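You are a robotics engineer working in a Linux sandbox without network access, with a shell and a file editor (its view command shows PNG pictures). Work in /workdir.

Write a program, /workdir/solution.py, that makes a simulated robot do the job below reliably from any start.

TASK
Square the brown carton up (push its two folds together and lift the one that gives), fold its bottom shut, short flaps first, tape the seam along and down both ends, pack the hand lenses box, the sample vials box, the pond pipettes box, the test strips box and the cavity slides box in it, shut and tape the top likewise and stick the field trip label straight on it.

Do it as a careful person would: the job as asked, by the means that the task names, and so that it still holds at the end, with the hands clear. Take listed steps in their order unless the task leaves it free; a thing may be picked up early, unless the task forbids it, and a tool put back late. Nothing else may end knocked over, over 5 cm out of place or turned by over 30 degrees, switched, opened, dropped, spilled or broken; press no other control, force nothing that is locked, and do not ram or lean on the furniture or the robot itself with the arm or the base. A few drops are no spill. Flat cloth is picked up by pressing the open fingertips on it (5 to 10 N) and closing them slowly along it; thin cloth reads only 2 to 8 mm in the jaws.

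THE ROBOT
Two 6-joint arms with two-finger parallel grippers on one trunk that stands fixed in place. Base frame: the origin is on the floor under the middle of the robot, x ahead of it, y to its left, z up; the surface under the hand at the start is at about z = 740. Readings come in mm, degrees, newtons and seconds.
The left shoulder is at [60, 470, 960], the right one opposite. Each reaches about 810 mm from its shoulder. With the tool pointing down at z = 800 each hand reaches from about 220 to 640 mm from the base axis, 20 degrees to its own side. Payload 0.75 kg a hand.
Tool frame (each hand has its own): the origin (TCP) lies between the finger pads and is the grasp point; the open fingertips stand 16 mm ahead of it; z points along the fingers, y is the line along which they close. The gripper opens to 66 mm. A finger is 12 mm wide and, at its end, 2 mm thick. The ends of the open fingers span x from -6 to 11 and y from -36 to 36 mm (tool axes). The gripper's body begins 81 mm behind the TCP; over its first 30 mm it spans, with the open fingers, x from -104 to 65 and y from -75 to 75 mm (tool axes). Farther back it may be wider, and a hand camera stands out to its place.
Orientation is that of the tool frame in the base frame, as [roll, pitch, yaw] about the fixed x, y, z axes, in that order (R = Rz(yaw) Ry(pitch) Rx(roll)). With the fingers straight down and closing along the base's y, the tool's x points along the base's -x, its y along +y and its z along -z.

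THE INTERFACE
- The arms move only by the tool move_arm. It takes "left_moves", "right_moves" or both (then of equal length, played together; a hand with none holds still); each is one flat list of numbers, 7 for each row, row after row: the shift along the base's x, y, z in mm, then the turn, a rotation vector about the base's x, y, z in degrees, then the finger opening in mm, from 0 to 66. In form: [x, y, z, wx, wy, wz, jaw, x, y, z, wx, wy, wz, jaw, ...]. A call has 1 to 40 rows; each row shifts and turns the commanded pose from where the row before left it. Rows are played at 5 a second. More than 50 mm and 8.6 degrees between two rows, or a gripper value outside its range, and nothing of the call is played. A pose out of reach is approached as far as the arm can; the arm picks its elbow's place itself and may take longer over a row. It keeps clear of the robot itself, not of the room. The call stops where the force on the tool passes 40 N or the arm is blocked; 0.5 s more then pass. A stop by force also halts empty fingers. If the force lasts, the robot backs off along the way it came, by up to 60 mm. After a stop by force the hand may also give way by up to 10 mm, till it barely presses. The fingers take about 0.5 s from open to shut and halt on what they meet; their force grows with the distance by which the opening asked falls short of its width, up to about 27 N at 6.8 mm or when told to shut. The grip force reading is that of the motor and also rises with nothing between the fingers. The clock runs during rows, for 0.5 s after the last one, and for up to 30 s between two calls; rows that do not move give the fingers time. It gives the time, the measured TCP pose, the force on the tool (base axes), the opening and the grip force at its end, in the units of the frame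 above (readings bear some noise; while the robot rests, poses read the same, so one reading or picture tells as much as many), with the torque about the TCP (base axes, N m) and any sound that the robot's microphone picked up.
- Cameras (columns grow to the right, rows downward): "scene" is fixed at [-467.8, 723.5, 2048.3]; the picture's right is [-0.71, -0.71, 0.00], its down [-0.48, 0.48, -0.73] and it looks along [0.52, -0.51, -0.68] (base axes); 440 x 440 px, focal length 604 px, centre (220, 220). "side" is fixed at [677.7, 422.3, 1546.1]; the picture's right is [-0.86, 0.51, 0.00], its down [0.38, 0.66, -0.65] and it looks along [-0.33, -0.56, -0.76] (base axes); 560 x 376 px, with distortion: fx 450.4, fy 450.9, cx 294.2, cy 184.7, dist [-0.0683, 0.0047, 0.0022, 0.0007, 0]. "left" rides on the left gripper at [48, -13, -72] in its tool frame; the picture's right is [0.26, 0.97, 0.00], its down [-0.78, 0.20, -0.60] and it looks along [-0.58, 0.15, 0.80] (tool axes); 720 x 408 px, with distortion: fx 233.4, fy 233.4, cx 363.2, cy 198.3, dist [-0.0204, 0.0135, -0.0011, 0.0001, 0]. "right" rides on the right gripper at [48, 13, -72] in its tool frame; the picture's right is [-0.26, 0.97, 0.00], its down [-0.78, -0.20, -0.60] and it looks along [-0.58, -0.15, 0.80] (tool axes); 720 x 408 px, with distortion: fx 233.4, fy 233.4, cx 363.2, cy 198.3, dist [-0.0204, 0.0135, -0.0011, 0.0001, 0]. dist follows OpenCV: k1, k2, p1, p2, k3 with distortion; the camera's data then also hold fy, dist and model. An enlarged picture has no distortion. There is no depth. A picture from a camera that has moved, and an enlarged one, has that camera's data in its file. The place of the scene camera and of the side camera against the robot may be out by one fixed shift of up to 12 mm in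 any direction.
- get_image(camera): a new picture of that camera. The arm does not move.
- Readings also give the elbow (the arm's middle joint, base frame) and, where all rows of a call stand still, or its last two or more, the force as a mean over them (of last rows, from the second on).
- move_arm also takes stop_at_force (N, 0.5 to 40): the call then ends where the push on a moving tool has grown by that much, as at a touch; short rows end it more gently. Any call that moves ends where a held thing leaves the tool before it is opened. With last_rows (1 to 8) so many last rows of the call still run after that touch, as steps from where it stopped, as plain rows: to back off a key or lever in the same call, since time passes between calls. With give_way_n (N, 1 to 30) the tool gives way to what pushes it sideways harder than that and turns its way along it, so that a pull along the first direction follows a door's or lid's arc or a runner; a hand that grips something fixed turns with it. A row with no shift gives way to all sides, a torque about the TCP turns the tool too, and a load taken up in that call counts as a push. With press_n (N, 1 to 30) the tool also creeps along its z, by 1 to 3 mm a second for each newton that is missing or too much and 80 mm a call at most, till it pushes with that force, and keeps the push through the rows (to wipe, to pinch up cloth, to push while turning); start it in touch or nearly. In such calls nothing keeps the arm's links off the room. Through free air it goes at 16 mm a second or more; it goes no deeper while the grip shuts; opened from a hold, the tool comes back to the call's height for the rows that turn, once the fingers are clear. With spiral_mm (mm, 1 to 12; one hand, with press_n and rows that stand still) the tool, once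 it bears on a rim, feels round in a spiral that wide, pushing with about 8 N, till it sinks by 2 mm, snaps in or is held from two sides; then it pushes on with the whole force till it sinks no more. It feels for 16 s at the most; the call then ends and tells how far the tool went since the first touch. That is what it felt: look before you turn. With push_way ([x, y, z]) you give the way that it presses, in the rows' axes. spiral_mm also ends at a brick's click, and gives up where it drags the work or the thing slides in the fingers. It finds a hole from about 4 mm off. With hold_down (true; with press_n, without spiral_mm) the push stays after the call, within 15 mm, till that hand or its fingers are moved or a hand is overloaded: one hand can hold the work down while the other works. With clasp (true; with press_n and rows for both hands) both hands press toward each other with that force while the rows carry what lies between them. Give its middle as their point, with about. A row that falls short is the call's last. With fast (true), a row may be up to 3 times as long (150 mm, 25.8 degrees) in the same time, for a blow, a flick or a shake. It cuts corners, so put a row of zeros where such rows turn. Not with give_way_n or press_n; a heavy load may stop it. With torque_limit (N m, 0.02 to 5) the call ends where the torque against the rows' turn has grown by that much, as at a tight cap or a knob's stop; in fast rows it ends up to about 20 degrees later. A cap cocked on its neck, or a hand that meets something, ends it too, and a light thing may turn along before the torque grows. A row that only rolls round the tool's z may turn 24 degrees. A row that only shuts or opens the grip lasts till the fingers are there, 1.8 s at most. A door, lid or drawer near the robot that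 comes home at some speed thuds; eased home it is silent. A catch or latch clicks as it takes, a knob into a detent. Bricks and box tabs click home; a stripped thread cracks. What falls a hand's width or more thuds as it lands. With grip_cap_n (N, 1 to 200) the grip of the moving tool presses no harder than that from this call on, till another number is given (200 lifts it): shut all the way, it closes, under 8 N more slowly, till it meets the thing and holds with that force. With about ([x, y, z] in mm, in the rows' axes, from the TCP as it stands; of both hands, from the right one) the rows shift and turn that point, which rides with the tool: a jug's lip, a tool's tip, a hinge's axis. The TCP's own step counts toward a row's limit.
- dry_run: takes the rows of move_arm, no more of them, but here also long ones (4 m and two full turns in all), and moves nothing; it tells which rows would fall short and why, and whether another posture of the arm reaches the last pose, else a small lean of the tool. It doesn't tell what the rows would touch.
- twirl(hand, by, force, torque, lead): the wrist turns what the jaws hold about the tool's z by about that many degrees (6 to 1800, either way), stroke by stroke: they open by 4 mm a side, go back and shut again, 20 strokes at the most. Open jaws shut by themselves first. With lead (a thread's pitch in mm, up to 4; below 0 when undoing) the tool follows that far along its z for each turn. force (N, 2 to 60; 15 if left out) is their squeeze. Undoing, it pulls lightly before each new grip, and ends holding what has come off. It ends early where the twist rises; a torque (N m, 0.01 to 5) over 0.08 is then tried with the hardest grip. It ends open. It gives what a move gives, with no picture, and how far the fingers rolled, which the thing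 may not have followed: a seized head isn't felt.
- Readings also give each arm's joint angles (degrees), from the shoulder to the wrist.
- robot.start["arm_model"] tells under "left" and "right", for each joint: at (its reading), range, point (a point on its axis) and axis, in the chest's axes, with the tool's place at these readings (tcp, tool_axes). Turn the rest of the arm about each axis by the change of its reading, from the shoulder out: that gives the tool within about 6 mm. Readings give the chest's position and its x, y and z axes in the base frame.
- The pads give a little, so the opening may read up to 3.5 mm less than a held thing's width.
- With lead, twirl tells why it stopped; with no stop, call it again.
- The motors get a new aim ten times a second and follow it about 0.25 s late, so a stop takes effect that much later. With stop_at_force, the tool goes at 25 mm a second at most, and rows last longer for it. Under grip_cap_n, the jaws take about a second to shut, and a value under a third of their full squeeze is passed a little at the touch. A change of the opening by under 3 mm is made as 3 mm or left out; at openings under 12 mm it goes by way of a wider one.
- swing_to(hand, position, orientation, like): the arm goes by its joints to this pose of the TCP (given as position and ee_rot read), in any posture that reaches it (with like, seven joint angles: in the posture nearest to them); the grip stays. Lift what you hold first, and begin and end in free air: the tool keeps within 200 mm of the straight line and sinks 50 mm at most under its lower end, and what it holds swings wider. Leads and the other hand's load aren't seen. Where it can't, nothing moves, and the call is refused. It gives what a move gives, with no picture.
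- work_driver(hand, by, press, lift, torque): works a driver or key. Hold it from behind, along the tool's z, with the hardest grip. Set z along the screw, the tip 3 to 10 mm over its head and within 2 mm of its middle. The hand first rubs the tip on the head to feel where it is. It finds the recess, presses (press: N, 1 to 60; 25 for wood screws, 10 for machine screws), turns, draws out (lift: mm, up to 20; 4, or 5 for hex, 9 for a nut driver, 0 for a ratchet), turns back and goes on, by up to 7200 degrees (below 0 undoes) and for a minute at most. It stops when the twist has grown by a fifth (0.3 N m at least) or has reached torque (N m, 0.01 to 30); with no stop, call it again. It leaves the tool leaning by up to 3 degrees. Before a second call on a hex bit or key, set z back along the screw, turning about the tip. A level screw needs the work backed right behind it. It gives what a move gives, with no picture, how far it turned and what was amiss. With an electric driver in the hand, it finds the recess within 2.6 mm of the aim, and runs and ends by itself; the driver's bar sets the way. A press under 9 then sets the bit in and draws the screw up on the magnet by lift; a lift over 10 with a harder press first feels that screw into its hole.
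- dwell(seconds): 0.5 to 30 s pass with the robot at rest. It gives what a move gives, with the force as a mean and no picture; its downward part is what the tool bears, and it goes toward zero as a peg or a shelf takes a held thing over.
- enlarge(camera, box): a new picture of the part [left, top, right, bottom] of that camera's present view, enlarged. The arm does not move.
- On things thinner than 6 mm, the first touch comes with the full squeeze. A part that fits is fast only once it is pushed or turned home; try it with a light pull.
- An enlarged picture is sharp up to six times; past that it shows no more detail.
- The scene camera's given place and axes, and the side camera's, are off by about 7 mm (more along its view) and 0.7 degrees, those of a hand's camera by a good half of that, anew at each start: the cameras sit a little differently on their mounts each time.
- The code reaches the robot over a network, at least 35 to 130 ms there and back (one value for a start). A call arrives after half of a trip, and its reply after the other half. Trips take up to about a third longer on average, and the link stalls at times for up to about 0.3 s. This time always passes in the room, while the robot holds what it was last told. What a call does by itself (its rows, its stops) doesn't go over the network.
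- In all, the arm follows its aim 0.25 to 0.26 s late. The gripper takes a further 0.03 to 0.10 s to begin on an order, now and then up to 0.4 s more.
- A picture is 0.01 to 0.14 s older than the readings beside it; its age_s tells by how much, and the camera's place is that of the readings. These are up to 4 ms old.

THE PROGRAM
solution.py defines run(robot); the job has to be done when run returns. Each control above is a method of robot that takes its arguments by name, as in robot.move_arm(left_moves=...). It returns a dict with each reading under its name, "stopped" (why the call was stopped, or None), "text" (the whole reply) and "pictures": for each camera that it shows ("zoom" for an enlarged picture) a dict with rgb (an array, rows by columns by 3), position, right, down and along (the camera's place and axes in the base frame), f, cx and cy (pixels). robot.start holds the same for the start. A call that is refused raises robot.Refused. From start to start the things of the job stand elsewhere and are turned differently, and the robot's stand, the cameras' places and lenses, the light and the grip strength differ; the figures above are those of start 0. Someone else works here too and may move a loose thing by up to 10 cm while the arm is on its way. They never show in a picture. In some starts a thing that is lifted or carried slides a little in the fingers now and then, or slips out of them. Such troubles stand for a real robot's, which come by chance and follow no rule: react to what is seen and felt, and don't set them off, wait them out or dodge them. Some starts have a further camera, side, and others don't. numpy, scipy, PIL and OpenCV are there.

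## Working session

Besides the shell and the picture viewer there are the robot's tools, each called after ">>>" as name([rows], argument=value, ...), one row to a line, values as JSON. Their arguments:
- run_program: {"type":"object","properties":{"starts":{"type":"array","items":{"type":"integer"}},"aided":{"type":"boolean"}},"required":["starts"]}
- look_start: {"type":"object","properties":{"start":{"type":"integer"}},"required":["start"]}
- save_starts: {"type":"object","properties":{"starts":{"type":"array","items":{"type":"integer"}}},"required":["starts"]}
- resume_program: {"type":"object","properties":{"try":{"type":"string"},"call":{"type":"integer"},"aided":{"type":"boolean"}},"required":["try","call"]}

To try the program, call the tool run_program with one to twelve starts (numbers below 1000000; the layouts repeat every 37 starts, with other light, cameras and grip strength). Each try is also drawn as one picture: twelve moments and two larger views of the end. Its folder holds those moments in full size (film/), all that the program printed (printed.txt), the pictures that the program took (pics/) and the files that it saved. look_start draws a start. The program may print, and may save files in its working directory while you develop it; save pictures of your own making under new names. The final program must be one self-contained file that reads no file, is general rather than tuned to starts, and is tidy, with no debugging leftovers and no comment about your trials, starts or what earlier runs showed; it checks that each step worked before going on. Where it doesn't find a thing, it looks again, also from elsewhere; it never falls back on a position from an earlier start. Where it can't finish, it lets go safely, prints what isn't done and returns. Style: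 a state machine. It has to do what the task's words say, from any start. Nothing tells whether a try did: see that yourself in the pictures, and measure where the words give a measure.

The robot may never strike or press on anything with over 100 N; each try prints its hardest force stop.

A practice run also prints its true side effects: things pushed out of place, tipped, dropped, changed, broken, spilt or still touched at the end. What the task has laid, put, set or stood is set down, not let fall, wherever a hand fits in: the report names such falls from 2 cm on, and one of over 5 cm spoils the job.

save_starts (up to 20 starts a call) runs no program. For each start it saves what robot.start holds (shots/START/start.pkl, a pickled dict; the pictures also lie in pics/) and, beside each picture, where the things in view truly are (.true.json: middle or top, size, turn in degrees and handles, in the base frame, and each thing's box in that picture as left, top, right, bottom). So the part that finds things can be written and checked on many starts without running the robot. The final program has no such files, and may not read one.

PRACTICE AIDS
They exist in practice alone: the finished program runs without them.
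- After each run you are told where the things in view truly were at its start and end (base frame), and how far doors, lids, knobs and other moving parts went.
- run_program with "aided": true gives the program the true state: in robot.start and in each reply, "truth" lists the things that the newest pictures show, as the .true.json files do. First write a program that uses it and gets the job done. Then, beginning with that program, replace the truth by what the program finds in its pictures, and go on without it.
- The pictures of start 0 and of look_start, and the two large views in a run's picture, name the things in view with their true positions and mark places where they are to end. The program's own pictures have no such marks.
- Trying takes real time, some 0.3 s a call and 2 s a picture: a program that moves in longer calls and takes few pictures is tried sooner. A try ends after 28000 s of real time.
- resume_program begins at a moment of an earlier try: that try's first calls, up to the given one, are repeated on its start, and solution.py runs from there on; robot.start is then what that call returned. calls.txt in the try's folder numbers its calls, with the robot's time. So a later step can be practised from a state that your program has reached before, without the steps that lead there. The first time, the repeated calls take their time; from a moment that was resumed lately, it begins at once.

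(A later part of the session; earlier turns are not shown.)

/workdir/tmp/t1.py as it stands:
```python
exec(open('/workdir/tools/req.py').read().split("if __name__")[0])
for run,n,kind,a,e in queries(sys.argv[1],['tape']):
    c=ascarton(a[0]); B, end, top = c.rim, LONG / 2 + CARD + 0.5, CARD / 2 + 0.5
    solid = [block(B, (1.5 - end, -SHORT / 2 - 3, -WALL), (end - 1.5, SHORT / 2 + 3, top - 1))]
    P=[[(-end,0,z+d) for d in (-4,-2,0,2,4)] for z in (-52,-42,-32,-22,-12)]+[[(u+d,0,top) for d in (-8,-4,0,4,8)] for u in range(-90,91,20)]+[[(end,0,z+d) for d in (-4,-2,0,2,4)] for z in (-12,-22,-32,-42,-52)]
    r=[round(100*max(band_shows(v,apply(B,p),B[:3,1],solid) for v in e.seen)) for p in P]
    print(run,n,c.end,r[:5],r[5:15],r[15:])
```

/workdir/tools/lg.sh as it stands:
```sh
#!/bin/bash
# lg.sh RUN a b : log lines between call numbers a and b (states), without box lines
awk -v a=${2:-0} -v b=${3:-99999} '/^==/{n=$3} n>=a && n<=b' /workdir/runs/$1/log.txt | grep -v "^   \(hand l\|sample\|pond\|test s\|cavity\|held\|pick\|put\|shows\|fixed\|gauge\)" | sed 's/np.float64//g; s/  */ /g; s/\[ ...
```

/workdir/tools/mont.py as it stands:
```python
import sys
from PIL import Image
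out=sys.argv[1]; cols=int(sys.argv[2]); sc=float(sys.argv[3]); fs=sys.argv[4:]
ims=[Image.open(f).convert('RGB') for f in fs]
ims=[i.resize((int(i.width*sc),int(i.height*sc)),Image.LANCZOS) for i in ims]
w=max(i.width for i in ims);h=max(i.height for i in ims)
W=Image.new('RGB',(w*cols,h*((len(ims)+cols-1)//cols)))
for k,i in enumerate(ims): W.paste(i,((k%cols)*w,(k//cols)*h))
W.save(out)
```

View /workdir/tmp/a.png

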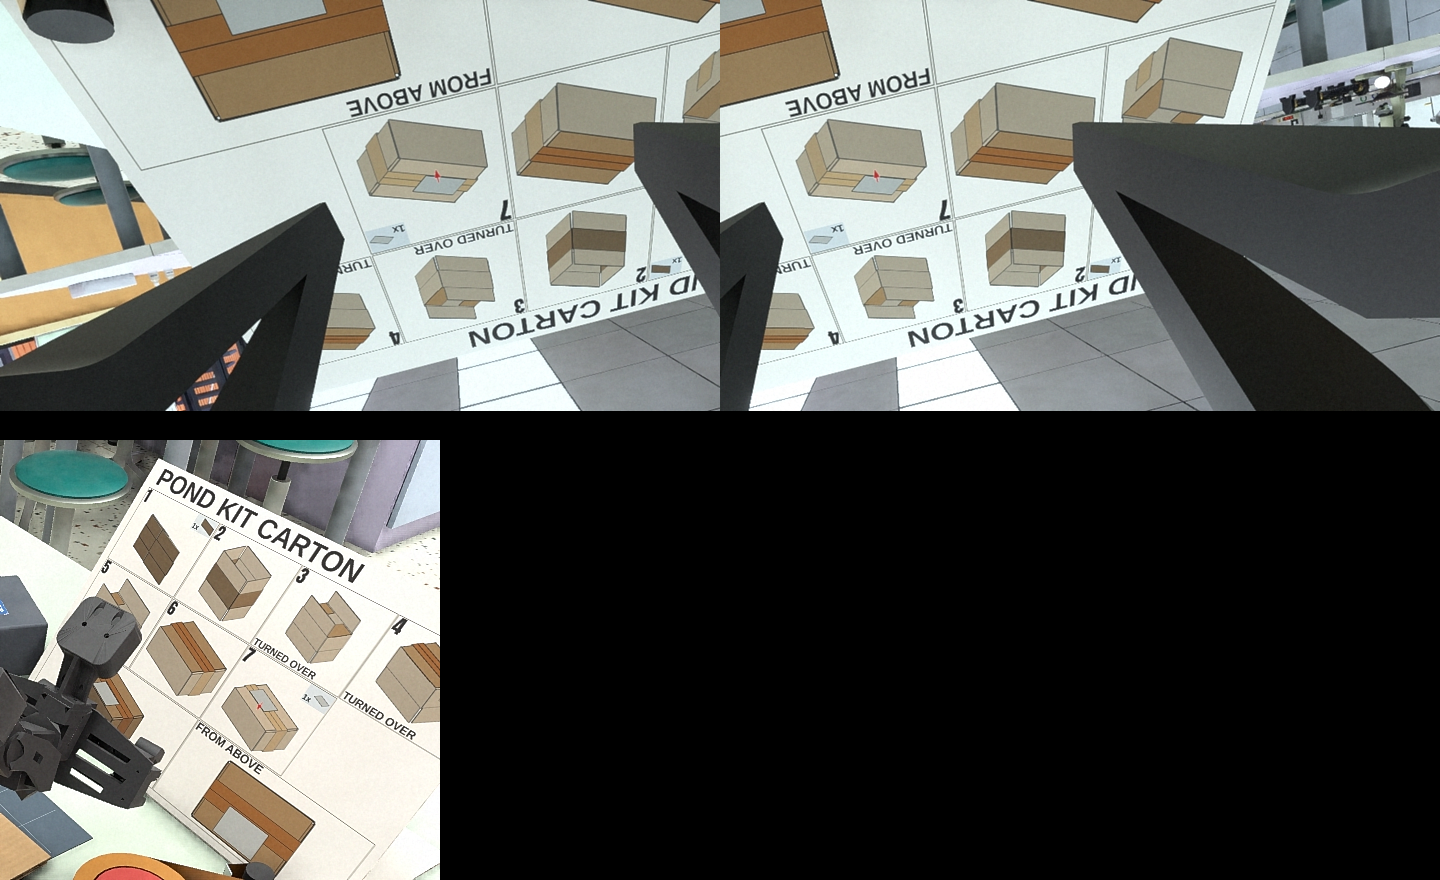

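```bash
cd /workdir; for r in 102_start3 103_start3; do echo $r; W=150 tools/lg.sh $r | grep roll; done; cat exp/t1.py
```

```text
102_start3
 roll 1224 -129.0 -46.0 83.0 w 21.6 e [4.7 -6.9 -6.4] C [-1. 0.3 -0.7 88.8] 1
 roll 1227 -121.0 -46.0 83.0 6.0 w 22.6 e [-9.4 -13.7 -4.3] C [-1. 0.3 -0.7 88.8] 1 rip snap rip
 roll 1230 -121.0 -40.0 82.3 6.0 w 22.6 e [-9.9 -14.5 -7.2] C [-1. 0.3 -0.7 88.8] 1
 roll 1233 -121.0 -34.0 81.6 6.0 w 22.6 e [-9.5 -12.8 -7. ] C [-1. 0.3 -0.7 88.8] 1
 roll 1236 -121.0 -28.0 80.9 6.0 w 22.6 e [-9.2 -14.1 -6.5] C [-1. 0.3 -0.7 88.8] 1 snap rip
 roll 1239 -121.0 -22.0 80.1 6.0 w 22.6 e [-9.3 -13. -7.5] C [-1. 0.3 -0.7 88.8] 1
 roll 1242 -121.0 -16.0 79.4 6.0 w 22.6 e [-9.6 -12.2 -7. ] C [-1. 0.3 -0.7 88.8] 1
 roll 1245 -121.0 -10.0 78.7 6.0 w 22.6 e [-9.2 -12.9 -7.6] C [-1. 0.3 -0.7 88.8] 1
 roll 1248 -121.0 -4.0 78.0 6.0 w 22.6 e [-9.1 -12.6 -7.5] C [-1. 0.3 -0.7 88.8] 1 rip
 roll 1251 -118.0 7.7 77.0 5.0 15.0 w 22.4 e [-8. -10.3 -3.3] C [-1. 0.3 -0.7 88.8] 1
 roll 1254 -113.0 11.7 77.0 4.0 30.0 w 22.2 e [0.1 -8.5 -6. ] C [-1. 0.3 -0.7 88.8] 1
 roll 1257 -108.0 15.7 76.0 4.0 45.0 w 21.8 e [-2.1 -7. -4.2] C [-1. 0.3 -0.7 88.8] 1
 roll 1260 -102.0 15.3 76.0 6.0 70.0 w 21.8 e [-4.2 -7. -0.4] C [-1. 0.3 -0.7 88.8] 1
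 roll 1263 -94.0 14.0 75.0 9.0 85.0 w 21.8 e [-5.3 -4.6 4.5] C [-1. 0.3 -0.7 88.8] 1 rip
 roll 1266 -86.0 14.0 75.0 10.0 90.0 w 21.8 e [-6.7 -4. 4.9] C [-1. 0.3 -0.7 88.8] 1
 hang #1270 Rscsi 319 0.53 d0.5 [13.8 1.6 0.5 2.4 6.2] | true [13.8 1.5] roller err [-0.8 -0.2 -1.2]
 roll 1277 -40.0 14.0 58.0 10.0 90.0 w 21.6 e [-6.3 -3. 7.7] true [13.9 1.6] [-40.1 -7.7 13.3] C [-0.5 0.3 -0.7 88.8] 1 rip rip
 roll 1280 30.0 14.0 36.0 9.0 90.0 w 22.6 e [-7.7 -2.6 3.6] true [14.5 7.2] [23.6 -8.9 14.5] C [-0.2 0.3 -0.6 88.7] 1 rip rip
 roll 1283 85.0 14.0 14.0 8.0 90.0 w 22.6 e [-3.9 -6.7 1.7] true [14.5 6.5] [82.2 -11.8 12.4] C [0.1 0.3 -0.7 88.7] 1 rip rip
 hang #1289 LRscsi 299 0.59 d0.6 [14.6 6.2 0.5 0.2 5.7] | true [14.4 6.6] roller err [-1.1 0.1 -2.4]
 roll 1297 98.0 14.0 13.0 7.0 90.0 w 22.6 e [-5.1 -7.3 0.9] true [14. 6.5] [90.2 -6.3 12.1] C [1.5 0.5 -0.6 88.7] 1 rip
 roll 1300 106.0 14.0 12.0 4.0 90.0 w 21.6 e [-3.1 -4.3 -2.8] true [14.4 2.3] [97.4 -3.2 12.8] C [1.5 0.5 -0.6 88.7] 1
 roll 1303 118.0 9.0 12.0 2.5 90.0 w 21.6 e [1.2 -3.9 -4.5] true [13.9 1. ] [112.4 -0.7 7.9] C [1.5 0.5 -0.6 88.7] 1
 roll 1306 127.0 0.0 12.0 w 21.6 e [0. -6.5 -6.8] true [14.2 0.3] [117.9 -3.6 3.6] C [1.5 0.5 -0.6 88.7] 1
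 roll 1309 127.0 -16.0 12.0 w 21.6 e [2.2 -2.9 -5.8] true [14.4 -0.4] [120.7 -1.4 -13.8] C [1.5 0.5 -0.6 88.7] 1
 roll 1312 121.0 -20.0 14.0 7.0 180.0 w 22.8 e [11. 5.7 -10.9] true [14.1 -5.9] [120.2 -0.8 -27.1] C [0.1 3.9 -2.2 88.7] 2 rip
 roll 1315 121.0 -26.0 16.0 7.0 180.0 w 22.8 e [11.6 7.2 -8.7] true [14.2 -5.6] [119.5 0.7 -29.9] C [0.4 4.1 -2.3 88.7] 1
 roll 1318 121.0 -32.0 18.0 7.0 180.0 w 22.8 e [12.1 7.9 -8. ] true [13.7 -5.8] [120.4 3.3 -34.8] C [0.4 4.1 -2.3 88.7] 1
 roll 1321 121.0 -38.0 20.0 7.0 180.0 w 22.8 e [12.6 8. -7.9] true [13.8 -5.6] [119.4 3.6 -40.5] C [0.4 4.1 -2.5 88.7] 1 rip
 roll 1324 121.0 -44.0 22.0 7.0 180.0 w 22.8 e [12.9 7.7 -8.1] true [14.3 -5.9] [120.7 1.9 -47.4] C [0.4 4.1 -2.5 88.7] 1 snap rip
 roll 1327 121.0 -50.0 24.0 7.0 180.0 w 22.8 e [13.5 9.2 -8.2] true [14.4 -5.6] [119.7 2.6 -52.8] C [0.5 4.4 -2.5 88.7] 1
 roll 1330 121.0 -52.0 35.0 6.0 180.0 w 22.8 e [13.1 6.6 -8. ] true [14.5 -5.9] [120.6 3.5 -54.6] C [0.6 5. -2.5 88.7] 1 rip
 roll 1333 121.0 -52.0 45.0 5.5 180.0 w 22.8 e [14.2 1.5 -8. ] true [14.7 -5.8] [120.9 0.7 -52.5] C [0.6 5. -2.5 88.7] 1 rip
 roll 1336 121.0 -54.0 54.0 4.5 180.0 w 22.8 e [16.7 2. -7.8] true [14. -6.] [123.9 6.1 -55. ] C [0.6 5.1 -2.7 88.7] 1 rip snap
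 roll 1339 123.0 -54.0 62.0 4.0 180.0 w 22.8 e [19.4 4.6 -3.9] true [14.5 -6. ] [128.7 7.4 -51.4] C [0.6 5.1 -2.7 88.7] 1
103_start3
 hang #1217 Rscsi 299 0.42 d0.6 [12.8 -0.9 -0.1 1.5 5.9] | true [13.2 0.1] roller err [-2.8 -3.1 -1.7]
 roll 1224 -129.0 -46.0 83.0 w 21.6 e [4.3 -6.9 -6.3] true [13.7 -0.2] [-129.6 13.5 -45.3] C [-0.9 1. 0.2 88.8] 1
 roll 1227 -121.0 -46.0 83.0 6.0 w 22.6 e [-11. -13.4 -4. ] true [15.1 6.7] [-122.1 12.3 -47.5] C [-0.9 1. 0.2 88.8] 1 rip snap rip
 roll 1230 -121.0 -4.0 78.0 6.0 w 22.6 e [-10.7 -15.6 -7.8] true [15.1 6.2] [-120.3 9.9 -8.3] C [-0.9 1. 0.2 88.8] 1 snap rip
 roll 1233 -86.0 14.0 75.0 10.0 90.0 w 22.0 e [-11.2 -12.3 4. ] true [13.7 3.8] [-108.8 2.4 12.2] C [-0.9 1. 0.2 88.8] 1 rip
 hang #1237 Rscsi 311 0.62 d0.6 [13.4 3.5 0.3 2.3 6. ] | true [13.7 4. ] roller err [-1.8 -2.2 -1.9]
 roll 1244 85.0 14.0 14.0 8.0 90.0 w 22.6 e [-4.4 -5.8 2.4] true [13.7 6.6] [81.2 11.8 12.5] C [-0.9 0.9 -0.8 88.8] 1 rip rip rip rip rip
 hang #1250 LRscsi 273 0.58 d0.6 [14.4 6.4 0.1 0.7 5.8] | true [13.6 7.2] roller err [0.7 -1.2 -3.1]
 roll 1258 127.0 -16.0 12.0 w 21.6 e [1.4 -4.1 -7.1] true [14. -0.2] [121. 20.1 -14.8] C [0.6 1. -0.4 88.8] 1 rip
 roll 1261 121.0 -20.0 14.0 7.0 180.0 w 22.8 e [13.4 7.8 -12.5] true [13.4 -5.6] [120.5 20.2 -28. ] C [1.3 4.9 0.1 88.8] 1
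 roll 1264 121.0 -50.0 24.0 7.0 180.0 w 22.8 e [14.8 8.7 -8.2] true [13.6 -5.3] [120. 20.7 -51.9] C [1. 5.2 0.2 88.8] 1
 roll 1267 123.0 -54.0 62.0 4.0 180.0 w 22.8 e [21.6 4. -5.9] true [14.5 -6.1] [131.4 21.3 -53.5] C [-0.5 5.9 0.6 88.8] 1 snap
_gos=gun_on_seam
def gun_on_seam(B,u,z,rake): return _gos(B@pose(None,(0,22,0)),u,z,rake)
def run(robot):
    job,state=start(robot,'101_start3',1213,halt=0,trace=1,stop='fetch_label')
    play(job,state)
```

```bash
cd /workdir; for r in 099_start24 100_start24; do echo $r; W=150 tools/lg.sh $r | grep roll | cut -c1-140; done; for r in 098_start30 101_start3 101_start5 097_start11; do echo $r; grep -a "^==\|heard" runs/$r/log.txt | grep -a -A7 "tape_seam" | sed 's/ [lr] p\[.*w[0-9.]* / /; s/\(.*\)heard=/\1/' | cut -c1-100 | tr '\n' '|'; echo; done
```

```text
099_start24
 hang #236 Rscsi 273 0.49 d0.5 [12.4 -0. 0.8 2.6 7.3] | true [11.8 -0.1] roller err [0.3 2.1 2.5]
 roll 242 (-129.0, -46.0, 83.0) w 21.7 e [4.2 -3.3 -6.8] own [-130.6 -0.6 -44.3] true [12. 0.4] [-129.5 -1.3 -41.7]
 roll 245 (-121.0, -46.0, 83.0, 6.0) w 22.6 e [-7.3 -8.1 -5.4] own [-95.1 3.1 -44. ] true [12.3 6.3] [-117.4 0.6 -43.3] rip
 roll 247 (-121.0, -22.0, 81.0, 6.0) w 22.6 e [-7.2 -9.6 -8.3] own [-95.1 1.6 -23.7] true [13. 6.3] [-117.4 -3.2 -22.1] rip
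 roll 249 (-121.0, -4.0, 78.0, 6.0) w 22.6 e [-7.3 -9.2 -8.1] own [-95.3 2.1 -6.7] true [12.2 6.8] [-119.3 0.5 -3.7] rip
 roll 251 (-118.0, 7.7, 77.0, 5.0, 15.0) w 22.3 e [-4.2 -4.8 -6.9] own [-91.9 4.2 4.5] true [12.3 6. ] [-112.3 1.9 7.3] rip
 roll 253 (-113.0, 11.7, 77.0, 4.0, 30.0) w 21.7 e [-1.6 -4.9 -6.8] own [-99.2 2. 8.2] true [12.7 2.7] [-106.8 -1.8 10.3]
 roll 255 (-108.0, 15.7, 76.0, 3.7, 40.0) w 21.7 e [2. -2.8 -7.4] own [-95.5 3. 11.4] true [12.6 1.1] [-96.7 -0.2 13.3]
 roll 257 (-102.0, 16.7, 76.0, 3.7, 55.0) w 21.7 e [2.2 -1.9 -7.8] own [-92.6 2.6 11.6] true [12.6 0.7] [-92.3 -0.2 13.3]
 roll 259 (-92.0, 15.3, 75.0, 5.0, 70.0) w 21.7 e [1.2 -1.8 -4.5] own [-84.2 1.4 11.4] true [12.5 1.3] [-85.4 -0.7 13.7]
 roll 261 (-86.0, 14.0, 75.0, 6.0, 85.0) w 21.7 e [1.7 -0.2 -2.4] own [-82.8 0.6 11.5] true [12.5 1.1] [-83.5 -2.1 13.6]
 roll 263 () w 21.7 e [2. -0.2 -2.4] own [-82.5 0.6 11.4] true [12.4 1. ] [-83.5 -2.2 13.6]
 roll 265 (-70.0, 14.0, 69.0, 6.0, 90.0) w 21.7 e [2. 0.8 -2.8] own [-67.7 0.8 11.1] true [12.3 0.8] [-68.1 -1.6 13.2]
 roll 267 (-55.0, 14.0, 64.0, 6.0, 90.0) w 21.7 e [2.7 0.5 -2.4] own [-50.8 0.6 11. ] true [12.6 1.1] [-51.8 -2.6 13.1]
 roll 269 (-40.0, 14.0, 58.0, 6.0, 90.0) w 21.7 e [0.3 0.1 -1.9] own [-36.8 0.2 10.5] true [12.6 0.7] [-36.1 -2.3 12.4]
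 roll 271 (30.0, 14.0, 36.0, 6.0, 90.0) w 21.7 e [-3.5 0.2 2.3] own [32.6 0. 10.1] true [12.4 1.2] [34.5 -2.1 13.1] snap rip rip
 roll 273 (90.0, 14.0, 14.0, 6.0, 90.0) w 22.0 e [-2.8 -0.3 2.9] own [94. -0.6 2.3] true [12.4 3.6] [93.9 -3.5 13.4] rip rip
 hang #277 LRscsi 273 0.46 d0.6 [12.5 2.9 1.4 1.5 7.1] | true [12.3 3.7] roller err [-1.1 0.4 3.8]
 roll 283 (104.0, 14.0, 12.0, 3.5, 90.0) w 21.7 e [-0.3 -4. -3.7] own [104.7 -3. 9.1] true [11.8 1.6] [106. -3.2 12.9]
 roll 285 (118.0, 9.0, 12.0, 2.5, 90.0) w 21.7 e [0.7 -4.2 -6.5] own [118.2 -2.8 5.2] true [11.9 0.1] [121.6 -3.2 3.2]
 roll 287 (127.0, 0.0, 12.0) w 21.7 e [1. -1.9 -6.5] own [124.3 0.4 6.4] true [12.3 -0.5] [128.2 -1.3 2.2]
 roll 289 (127.0, -20.0, 12.0) w 21.7 e [1.2 -1.7 -5.9] own [124.4 0.4 -13.1] true [11.7 -0.1] [127.5 0.3 -16.4]
 roll 291 (121.0, -26.0, 14.0, 4.5, 180.0) w 22.6 e [3.6 0.2 -8.2] own [111.9 -2.3 -6.2] true [11.9 -6.1] [124.1 -2. -30.8] rip
 roll 293 (121.0, -36.0, 18.0, 4.5, 180.0) w 22.6 e [3.8 0.6 -7.2] own [110.1 -1.5 -15.4] true [11.3 -5.6] [122.6 0.2 -37.5]
 roll 295 (121.0, -50.0, 25.0, 4.5, 180.0) w 22.6 e [4.8 0.4 -7.2] own [107.8 -0.7 -29.9] true [12. -6.] [124.4 -0.8 -52.2]
 roll 297 (121.0, -52.0, 45.0, 4.5, 180.0) w 22.6 e [9.3 0.5 -7.6] own [101.5 2.1 -34.3] true [11.6 -6. ] [123.7 4.2 -50. ]
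 roll 299 (121.0, -54.0, 54.0, 4.5, 180.0) w 22.6 e [15.1 3.9 -8.4] own [102.2 4.9 -39. ] true [11.6 -5.7] [125.6 7.4 -50.4] snap
 roll 301 (123.0, -54.0, 62.0, 4.5, 180.0) w 22.6 e [18.8 7.5 -7.9] own [104.7 7.2 -41.4] true [11.6 -5.8] [129.6 9.5 -50. ]
 roll 303 (151.0, -50.0, 60.0) w 22.6 e [5.2 -3.3 -3. ] own [147.1 0.4 -45.3] true [11.6 -5.8] [172.1 2.1 -53. ]
 roll 305 (181.0, 20.0, 70.0) w 22.6 e [1.4 -5. -7.3] own [175.1 -2.4 18.4] true [12.4 -5.6] [201. -2.5 15.6]
100_start24
 hang #236 Rscsi 271 0.49 d0.5 [12.4 -0.1 0.7 2.5 7.3] | true [11.8 -0.1] roller err [0.2 2. 2.4]
 roll 242 (-129.0, -46.0, 83.0) w 21.7 e [4.9 -1.6 -7.5] own [-130. 1. -45.] true [11.9 -0.1] [-126.9 0.6 -42.4]
 roll 245 (-121.0, -46.0, 83.0, 6.0) w 22.6 e [-7.2 -8.1 -5.3] own [-95.1 3.1 -43.9] true [12.3 6.8] [-119.8 0.9 -43.6] rip
 roll 247 (-121.0, -40.0, 82.3, 6.0) w 22.6 e [-7.3 -8.6 -8.2] own [-95.2 2.6 -41.1] true [12.9 6.4] [-117.9 -1.9 -40.7]
 roll 249 (-121.0, -34.0, 81.6, 6.0) w 22.6 e [-7.2 -8.2 -9. ] own [-95.1 3.1 -36.2] true [12.8 6.6] [-118.9 -0.7 -35.1]
 roll 251 (-121.0, -28.0, 80.9, 6.0) w 22.6 e [-7.6 -8.6 -8.2] own [-95.5 2.6 -29.7] true [12.9 6.5] [-118.9 -1.9 -28.4] rip
 roll 253 (-121.0, -22.0, 80.1, 6.0) w 22.6 e [-7.5 -10.3 -11.9] own [-95.5 0.9 -27.6] true [12.6 6.8] [-119.4 -1.9 -25.7]
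 roll 255 (-121.0, -16.0, 79.4, 6.0) w 22.6 e [-7.4 -9.4 -10.8] own [-95.4 1.9 -20.9] true [12.7 6.6] [-118.8 -1.9 -18.9] rip
 roll 257 (-121.0, -10.0, 78.7, 6.0) w 22.6 e [-7. -9. -8.6] own [-95. 2.3 -13. ] true [12.2 6.5] [-117.8 0.5 -10.2]
 roll 259 (-121.0, -4.0, 78.0, 6.0) w 22.6 e [-7.5 -9. -8.9] own [-95.6 2.3 -7.6] true [12.8 6.7] [-118.8 -2. -4.7]
 roll 261 (-118.0, 8.6, 77.0, 5.0, 15.0) w 22.3 e [-3.1 -7.4 -6.1] own [-90.7 1.6 6.2] true [13.3 5.3] [-109.4 -4.4 8.5] rip
 roll 263 (-113.0, 12.6, 77.0, 4.0, 30.0) w 22.0 e [-0. -3. -6.5] own [-97.6 3.9 9.4] true [13.4 2.7] [-105.8 -2.3 11.3]
 roll 265 (-108.0, 16.6, 76.0, 4.0, 45.0) w 21.7 e [1.7 -1.7 -7.3] own [-95.5 3.9 11.8] true [13.3 1. ] [-96.8 -1.5 13.3]
 roll 267 (-102.0, 15.8, 76.0, 6.0, 70.0) w 21.7 e [0.9 -0.8 -3.1] own [-92. 2.6 11.9] true [13.2 1.3] [-93.9 -2.6 13.1]
 roll 269 (-94.0, 14.0, 75.0, 9.0, 85.0) w 21.7 e [-0.9 1. 1.4] own [-89.2 1. 10.9] true [13.1 0.7] [-89.5 -4.1 12.7]
 roll 271 (-86.0, 14.0, 75.0, 10.0, 90.0) w 21.7 e [-1.7 0.6 1.7] own [-85.2 -1. 10.6] true [12.8 1.4] [-88.1 -5.1 12.4]
 roll 274 (-40.0, 14.0, 58.0, 10.0, 90.0) w 21.7 e [-3.4 -0.1 5.5] own [-31.9 -1.4 9.6] true [13.2 0.5] [-30.9 -6.6 11.7] rip rip
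 roll 276 (30.0, 14.0, 36.0, 9.0, 90.0) w 22.6 e [-2.7 -0.8 3.9] own [49.3 -2.6 -4. ] true [13.2 5.9] [37. -8. 11.7] rip rip
 roll 278 (85.0, 14.0, 14.0, 8.0, 90.0) w 22.6 e [-2.9 -1.9 1.5] own [94.2 -3.5 -9.9] true [12.9 7.1] [87.9 -8.9 13.8] rip rip
 hang #284 LRscsi 283 0.50 d0.6 [13.4 5.9 1.5 0.3 6.6] | true [12.9 7.1] roller err [0.3 -1.6 2.8]
 roll 291 (98.0, 14.0, 13.0, 7.0, 90.0) w 22.6 e [-1.4 -1.2 0.6] own [107.7 -2.1 -9.3] true [12.6 6.6] [101. -1.5 12.1] rip
 roll 293 (106.0, 14.0, 12.0, 4.0, 90.0) w 21.7 e [1.7 0.3 -5.3] own [109.4 1. 5.5] true [12.7 1.2] [110. 2. 7.2]
 roll 295 (118.0, 9.0, 12.0, 2.5, 90.0) w 21.7 e [2. -1.9 -7.2] own [119.6 -0.5 4.4] true [12.5 -0.4] [122.8 1. 0.9]
 roll 297 (127.0, 0.0, 12.0) w 21.7 e [1.1 -2.8 -5.6] own [124.4 -0.5 7.3] true [12.5 -0.2] [126.7 0.6 3.6]
 roll 299 (127.0, -16.0, 12.0) w 21.7 e [2.5 -1.5 -6.8] own [125.7 0.6 -10. ] true [12.8 0.1] [127.7 0.6 -12.4]
 roll 301 (121.0, -20.0, 14.0, 7.0, 180.0) w 22.9 e [4.7 2.3 -8.1] own [110.5 -2.7 1.2] true [12.8 -5.8] [121.5 -2.4 -22.5] rip
 roll 303 (121.0, -26.0, 16.0, 7.0, 180.0) w 22.9 e [5. 2.1 -6.5] own [109.8 -2.7 -3.1] true [12.4 -6.1] [122.2 -0.9 -27.8]
 roll 305 (121.0, -32.0, 18.0, 7.0, 180.0) w 22.6 e [5.5 2.6 -6. ] own [109.1 -1.9 -8.6] true [12.5 -6.1] [122. -0.6 -32.6]
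 roll 307 (121.0, -38.0, 20.0, 7.0, 180.0) w 22.6 e [6. 2.2 -7.3] own [108.5 -2.1 -16. ] true [12.9 -5.7] [122.1 -2. -38.5]
 roll 309 (121.0, -44.0, 22.0, 7.0, 180.0) w 22.6 e [6.8 2.9 -7.1] own [108.3 -1.1 -21.8] true [13.1 -6. ] [121.9 -1.6 -45. ] rip
 roll 311 (121.0, -50.0, 24.0, 7.0, 180.0) w 22.6 e [7.1 2.9 -7.2] own [107.5 -0.8 -28. ] true [12.6 -6. ] [122.4 0.7 -50.7]
 roll 313 (121.0, -52.0, 35.0, 6.0, 180.0) w 22.6 e [7.9 1.7 -8. ] own [103.6 1.2 -32.2] true [13. -5.8] [121.8 2. -51.4]
 roll 315 (121.0, -52.0, 45.0, 5.5, 180.0) w 22.6 e [9.7 1.5 -9.8] own [100.1 2.5 -35.4] true [12.8 -6. ] [121.9 3.3 -52.1]
 roll 317 (121.0, -54.0, 54.0, 4.5, 180.0) w 22.6 e [13.6 1.9 -8.3] own [100.7 3. -39. ] true [12.6 -5.8] [123.9 4.9 -51.5] snap
 roll 319 (123.0, -54.0, 62.0, 4.0, 180.0) w 22.6 e [15.3 2.9 -7.8] own [102.6 3.3 -42. ] true [12.8 -5.5] [125.6 5.2 -50.9]
098_start30
== tape_seam 231 t318|243 t332  rip, rip|244 t336  rip|246 t348  rip, rip, rip, rip, rip|256 t356  rip|258 t363  snap|== put_gun_back 260 t366|== check_tape 268 t0|--|== tape_seam 623 t862|633 t873  rip|634 t875  snap, rip|635 t880  rip|637 t892  rip, rip, rip, rip, rip, rip|647 t899  rip|648 t901  rip, snap, rip|649 t906  rip, rip, snap|
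101_start3
== tape_seam 299 t389|== take_stock 300 t0|== fold_near_flap 332 t0|== take_stock 342 t0|== fold_near_flap 370 t0|== fold_far_flap 379 t0|== check_flaps 393 t521|== fetch_gun 397 t0|== tape_seam 427 t553|== take_stock 428 t0|== fold_near_flap 460 t0|== fold_far_flap 469 t0|== check_flaps 483 t642|== fetch_gun 487 t0|== tape_seam 517 t674|== take_stock 518 t0|== fold_near_flap 554 t0|== fold_far_flap 563 t0|== check_flaps 577 t767|== take_stock 582 t0|== bring_back 614 t0|== take_stock 630 t0|--|== tape_seam 709 t927|720 t940  rip|721 t942  rip|722 t946  rip|731 t960  rip, rip, rip, rip, rip|732 t961  rip|746 t984  rip, rip|747 t986  rip|--|== tape_seam 818 t1071|829 t1084  rip|830 t1086  rip|831 t1090  rip|832 t1095  rip|840 t1104  rip, rip, rip, rip, rip|852 t1120  rip|853 t1122  rip|--|== tape_seam 1213 t1638|1223 t1650  rip, snap, rip|1225 t1656  snap, rip|1226 t1660  rip|== put_gun_back 1251 t1699|== check_tape 1259 t0|== take_stock 1270 t0|== bring_back 1282 t1752|
101_start5
== tape_seam 321 t412|332 t424  rip|333 t426  rip, rip|334 t430  rip|343 t444  rip, rip, rip, rip, rip|356 t461  snap, rip|358 t468  snap|== put_gun_back 360 t472|
097_start11
== tape_seam 804 t1045|815 t1057  rip|817 t1059  rip|819 t1063  rip, rip|822 t1076  rip, rip, rip, rip, rip|834 t1084  rip|838 t1091  snap|== put_gun_back 842 t1095|
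```

```bash
cd /workdir; cat tools/tape2.py; python3 tools/tape2.py '102_start3' && cp tmp/a.png tmp/b.png; python3 tools/tape2.py '098_start30'; python3 tools/mont.py tmp/a.png 1 1 tmp/b.png tmp/a.png; python3 -c "
from PIL import Image; print(Image.open('/workdir/tmp/a.png').size)"
```

```text
# tape2.py RUNGLOB : end walls, enlarged
exec(open('/workdir/tools/req.py').read().split("if __name__")[0])
ims=[]
for run,n,kind,a,e in queries(sys.argv[1],['tape']):
    c=ascarton(a[0]); B=c.rim; end=LONG/2+CARD+.5
    for cam,s in (('left',-1),('right',1)):
        v=[v for v in e.seen if v.cam==cam][-1]
        P=np.array([[(s*(end-max(z-2.5,0)),w,min(z,2.5)) for w in np.arange(-60,60,.4)] for z in np.arange(30,-98,-.4)])
        im=sample(v.rgb,v.project(apply(B,P.reshape(-1,3)))).reshape(*P.shape[:2],3).astype(float)
        im=np.clip((im/np.median(im[100:280,:20],axis=(0,1))-1)*250+150,0,255).astype('uint8').copy()
        for z in range(0,-91,-10): im[int((30-z)/.4),:8]=0
        cv2.putText(im,f'{run} {cam}',(10,12),0,.4,(0,0,0)); ims.append(im)
sheet(ims,4)
(1440, 1632)Traceback (most recent call last):
  File "/workdir/tools/tape2.py", line 13, in <module>
    sheet(ims,4)
    ~~~~~^^^^^^^
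  File "<string>", line 35, in sheet
    return _nx.concatenate(arrs, 0, dtype=dtype, casting=casting)
           ~~~~~~~~~~~~~~~^^^^^^^^^^^^^^^^^^^^^^^^^^^^^^^^^^^^^^^
ValueError: need at least one array to concatenate
```

View /workdir/tmp/a.png

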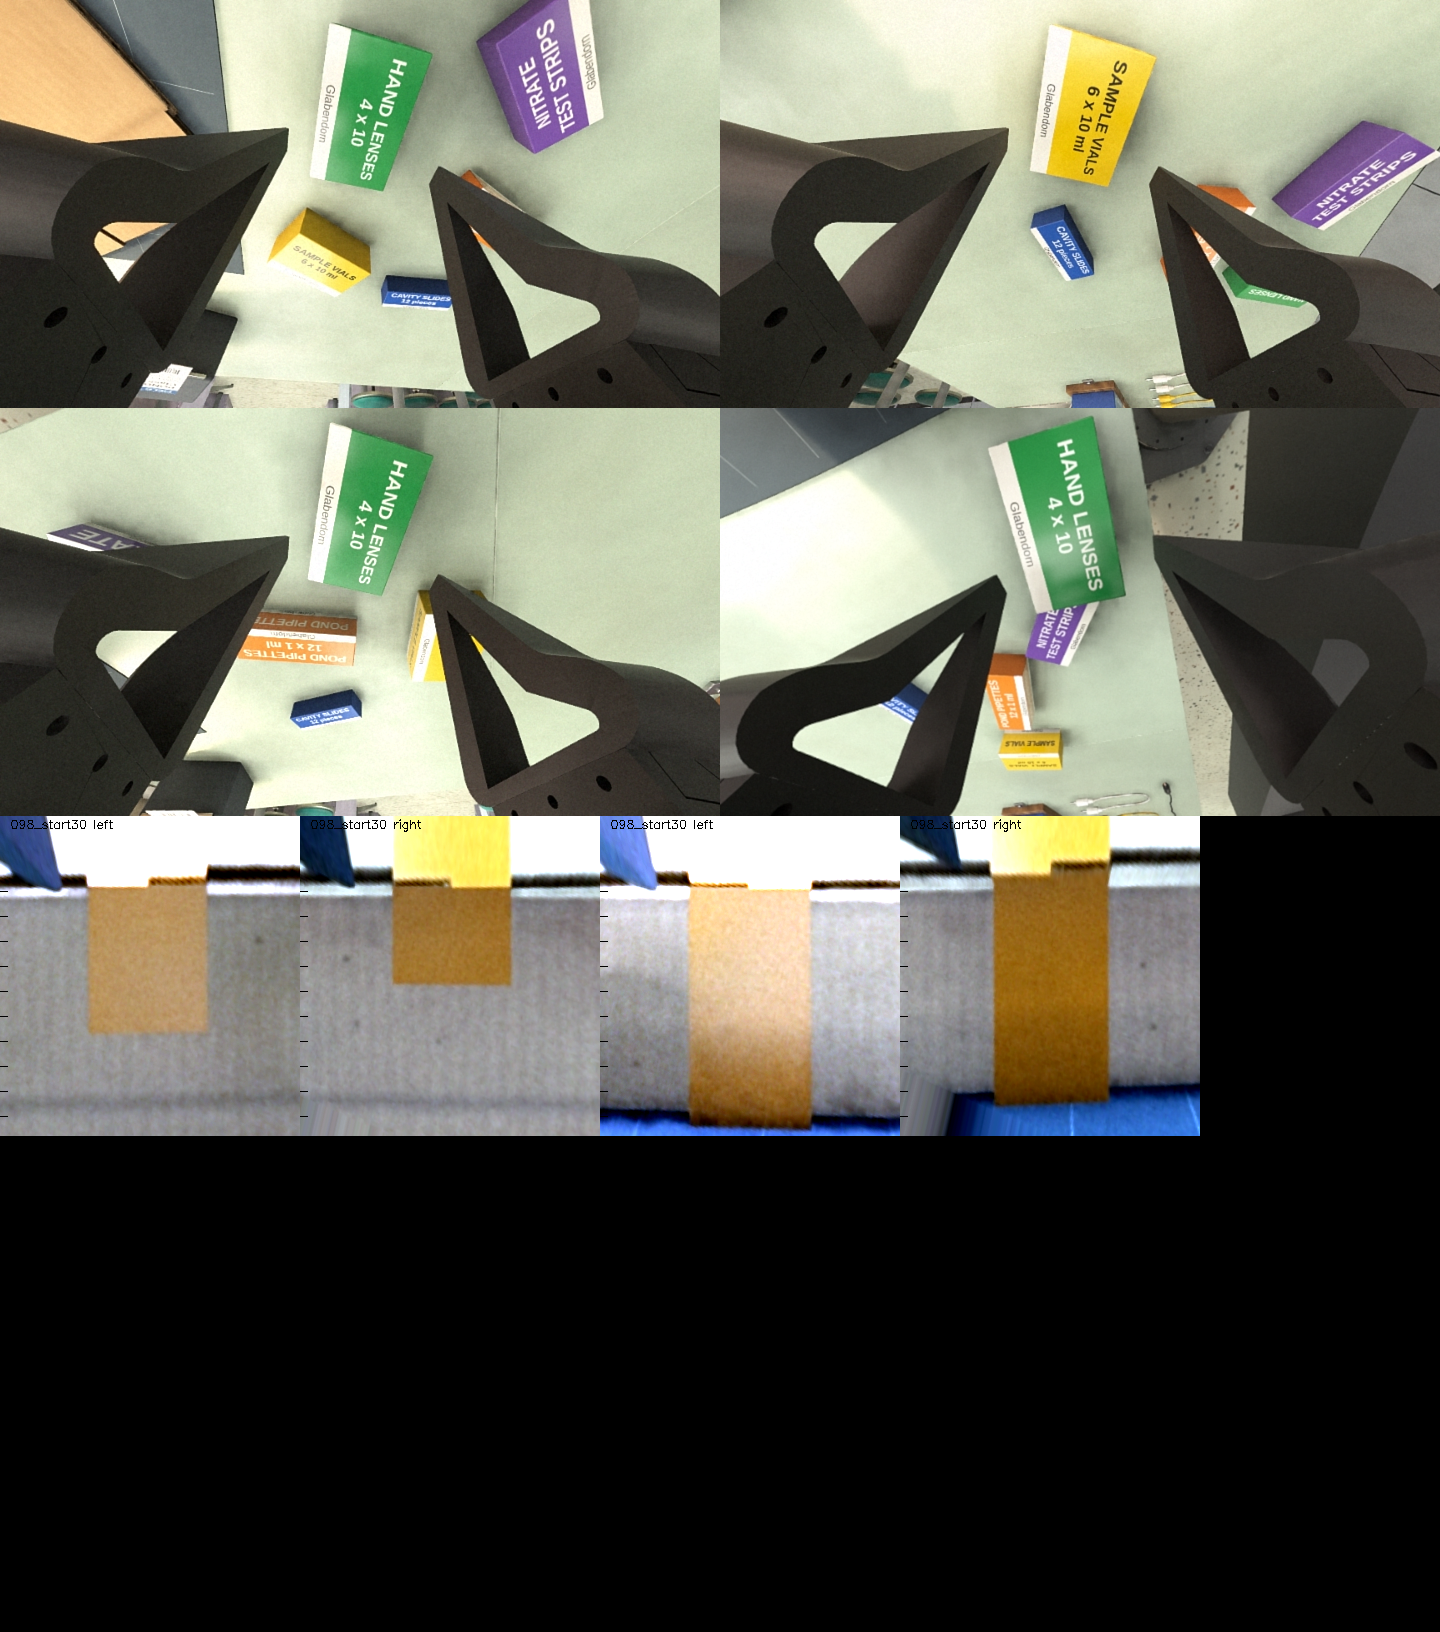

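```bash
cd /workdir
for r in 101_start3 101_start16 101_start5 098_start30 098_start24 098_start3 098_start16 097_start11; do echo $r; awk '/^== /{p=($2=="fetch_gun")} p' runs/$r/log.txt | grep -a "hang\|red tape\|TROUBLE" | sed 's/  */ /g; s/\[ /[/g; s/roller err.*//' | cut -c1-110; done
```

```text
101_start3
 red tape gun #274 LRscsi 317 0.89 d0.9 [494.9 -616.8 769. 11. ] | err [0.8 -1.3 0. 0.5] 
 hang #283 LRscsi 418 0.55 d0.4 [-24.8 -1.4 1.1 -2. -2.5] | true [-24.9 -0.2] 
 hang #288 LRscsi 396 0.54 d0.4 [-24.9 -1.6 1.3 -2.6 -2.2] | true [-25.3 -0.4] 
 hang #293 LRscsi 453 0.60 d0.4 [-24.5 -1.8 1.4 -3.7 -2.3] | true [-24.7 -0.4] 
 hang #298 LRscsi 401 0.55 d0.4 [-24.5 -2.1 1.3 -4.4 -2.3] | true [-25.2 -0. ] 
 red tape gun #402 LRscsi 327 0.89 d0.9 [497.6 -617.5 769. 11.9] | err [1.6 -2. 0. 0.4] 
 hang #411 LRscsi 427 0.57 d0.4 [-28.9 -1. 1.4 0.9 2.4] | true [-28.9 -0.1] 
 hang #416 LRscsi 460 0.62 d0.4 [-28.8 -1.3 1.4 -1.9 3.3] | true [-29.1 -0.1] 
 hang #421 LRscsi 493 0.62 d0.4 [-28.4 -1.5 1.3 -3.8 2.7] | true [-28.7 0. ] 
 hang #426 LRscsi 414 0.55 d0.5 [-28.2 -1.5 1.8 -3.7 2.8] | true [-29.2 -0.4] 
 red tape gun #492 LRscsi 319 0.90 d0.9 [502.2 -616.4 769. 12. ] | err [1.2 -1. 0. 0.5] 
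 hang #501 LRscsi 372 0.53 d0.4 [-32. -1.4 1.3 -1.2 2.5] | true [-32.2 0.2] 
 hang #506 LRscsi 463 0.65 d0.4 [-31.4 -1.8 1.4 -3.3 5.3] | true [-31.6 -0.3] 
 hang #511 LRscsi 383 0.55 d0.5 [-31. -1.3 1.6 -4.7 5.6] | true [-31.9 -0. ] 
 hang #516 LRscsi 347 0.53 d0.5 [-31.3 -1. 2.3 -5.5 5.8] | true [-31.7 -0.4] 
 red tape gun #689 LRscsi 317 0.90 d0.9 [506.6 -617.8 769. 11.6] | err [1.6 -1.4 0. 0.1] 
 hang #698 LRscsi 571 0.40 d0.3 [5.2 0.2 1.7 4.9 5.2] | true [4.2 0.5] 
 hang #703 LRscsi 596 0.49 d0.3 [8.5 0.7 3.2 3.9 5.3] | true [6.5 0. ] 
 hang #708 LRscsi 573 0.48 d0.3 [13.2 1.5 3.9 7. 3.8] | true [10.7 0.3] 
 red tape gun #803 LRscsi 331 0.89 d0.9 [505.2 -621.6 769. 12.2] | err [1.1 -1.2 0. 0.7] 
 hang #812 LRscsi 526 0.51 d0.3 [9.2 0.3 -0.2 4.4 4.7] | true [8.9 0.2] 
 hang #817 LRscsi 625 0.45 d0.3 [13.5 0.3 0.6 2.9 5.5] | true [12.9 0. ] 
 red tape gun #1198 LRscsi 332 0.90 d0.9 [507.1 -619.4 769. 12.2]
 hang #1207 LRscsi 501 0.45 d0.3 [9.2 0.1 -0.1 3.9 4.8]
 hang #1212 LRscsi 554 0.44 d0.3 [14.1 -0.1 0.1 2.5 5.8]
101_start16
 red tape gun #434 LRscsi 276 0.92 d0.9 [521.9 -517.9 769. 10.7] | err [0.9 -0.3 0. -0.1] 
 hang #443 LRscsi 394 0.52 d0.5 [-22.5 -0.8 0.5 -1.8 -4.4] | true [-21.7 0.1] 
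 hang #448 LRscsi 492 0.57 d0.4 [-16.3 -0.3 0.5 -1.4 -3.9] | true [-15.9 0.1] 
 hang #453 LRscsi 422 0.53 d0.5 [-9.8 -0.5 0.2 -2.9 -3.5] | true [-9.3 -0.3] 
 hang #458 LRscsi 557 0.53 d0.4 [-1.9 -1.8 -1.4 -7.3 -2.4] | true [-4. -0.5] 
 red tape gun #525 LRscsi 268 0.88 d1.0 [530.1 -521. 769. 10.1] | err [1.1 -0.4 0. 0.3] 
 hang #534 LRscsi 366 0.50 d0.5 [-21.6 -0.8 0.8 -1.5 -4. ] | true [-20.6 0. ] 
 hang #539 LRscsi 459 0.53 d0.4 [-16. -0.6 0.4 -2.2 -2.9] | true [-15.5 -0.2] 
 hang #544 LRscsi 414 0.52 d0.5 [-10. -0.3 0.1 -3.3 -2.7] | true [-9.9 -0.2] 
 hang #549 LRscsi 549 0.52 d0.3 [-1.6 -1.6 -1.2 -6.8 -1.2] | true [-3.9 0.3] 
101_start5
 red tape gun #296 LRscsi 258 0.92 d0.9 [390.3 -551.8 769. -3.5] | err [0.3 2. 0. 0.5] 
 hang #305 LRscsi 379 0.60 d0.7 [9.9 -0.5 0.1 2.7 -0.3] | true [8.2 0.4] 
 hang #310 LRscsi 338 0.54 d0.8 [10.1 -0.3 0.4 2.7 -0.3] | true [8.8 0.7] 
 hang #315 LRscsi 335 0.53 d0.8 [10.7 -0.5 0.7 2.3 -0.4] | true [9.3 0.1] 
 hang #320 LRscsi 379 0.63 d0.8 [23.2 0.1 1.1 0.7 -1.9] | true [23.2 -0.1] 
098_start30
 red tape gun #221 LRscsi 324 0.95 d0.9 [442.1 -534.4 769. 12.2] | err [-0.1 1.8 0. 0.4] 
 hang #230 LRscsi 372 0.61 d0.5 [14.2 -0.9 0.4 3.8 1.5] | true [14.1 0.4] 
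 red tape gun #613 LRscsi 327 0.83 d0.9 [441.9 -536.5 769. 12.2]
 hang #622 LRscsi 366 0.67 d0.5 [14.5 -1. 0.5 3.6 0.9]
098_start24
 red tape gun #222 LRscsi 329 0.92 d0.9 [379.6 -538.6 769. 12.5] | err [1. 1.6 0. 0.8] 
 hang #231 LRscsi 294 0.54 d0.4 [12.1 1.4 0.9 3.4 5.6] | true [12.2 0.1] 
 red tape gun #394 LRscsi 302 0.93 d0.9 [381.8 -540.3 769. 13. ] | err [1.3 2. 0. 0.3] 
 hang #403 LRscsi 296 0.57 d0.5 [-0.3 -1. 0.7 0.7 0.1] | true [-1.4 0.2] 
 hang #408 LRscsi 298 0.54 d0.5 [-0.1 -1.2 0.7 -0.2 -0.5] | true [-1. 0.1] 
 hang #413 LRscsi 313 0.51 d0.5 [5.8 -0.1 1.1 3.6 0.1] | true [5.2 0.5] 
 hang #418 LRscsi 399 0.60 d0.4 [11.7 0.6 1. 1.9 -0.6] | true [11.2 0.8] 
 red tape gun #801 LRscsi 294 0.93 d0.9 [384.1 -540.1 769. 13.4]
 hang #810 LRscsi 269 0.50 d0.5 [-6.5 -0.5 0.7 2.2 1.1] | true [-7.4 0.1] 
 hang #815 LRscsi 280 0.54 d0.5 [-0.2 -0.5 0.6 1.1 1. ] | true [-1.3 0.2] 
 hang #820 LRscsi 242 0.41 d0.5 [5.7 0.1 1.1 3.9 1.9] | true [4.9 -0. ] 
 hang #825 LRscsi 338 0.53 d0.5 [11.4 0.3 0.9 2.1 1.7] | true [10.5 0.3] 
098_start3
 red tape gun #264 LRscsi 329 0.91 d0.9 [495.1 -616.9 769. 10.9] | err [1. -1.7 0. 0.4] 
!! TROUBLE fetch_gun 264 the right arm cannot reach [427. -648. 879.]
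 red tape gun #352 LRscsi 312 0.90 d0.9 [495.2 -616.9 769. 10.9] | err [1.1 -1.7 0. 0.4] 
!! TROUBLE fetch_gun 352 the right arm cannot reach [427. -648. 879.]
098_start16
 red tape gun #375 LRscsi 276 0.91 d0.9 [522.3 -517.4 769. 10.8] | err [0.3 -0.4 0. -0.1] 
!! TROUBLE fetch_gun 375 the right arm cannot reach [454. -549. 879.]
 red tape gun #713 LRscsi 280 0.92 d1.0 [522.1 -517. 769. 10.8] | err [0. -0.1 0. -0.1] 
!! TROUBLE fetch_gun 713 the right arm cannot reach [454. -548. 879.]
097_start11
 red tape gun #789 LRscsi 277 0.87 d1.0 [471.9 -631.7 769. 16.3]
 hang #798 LRscsi 469 0.48 d0.3 [4.7 -0.4 1.7 3.1 -10.3]
 hang #803 LRscsi 421 0.44 d0.3 [11.6 -0.2 1.1 7.3 -11.5]
```

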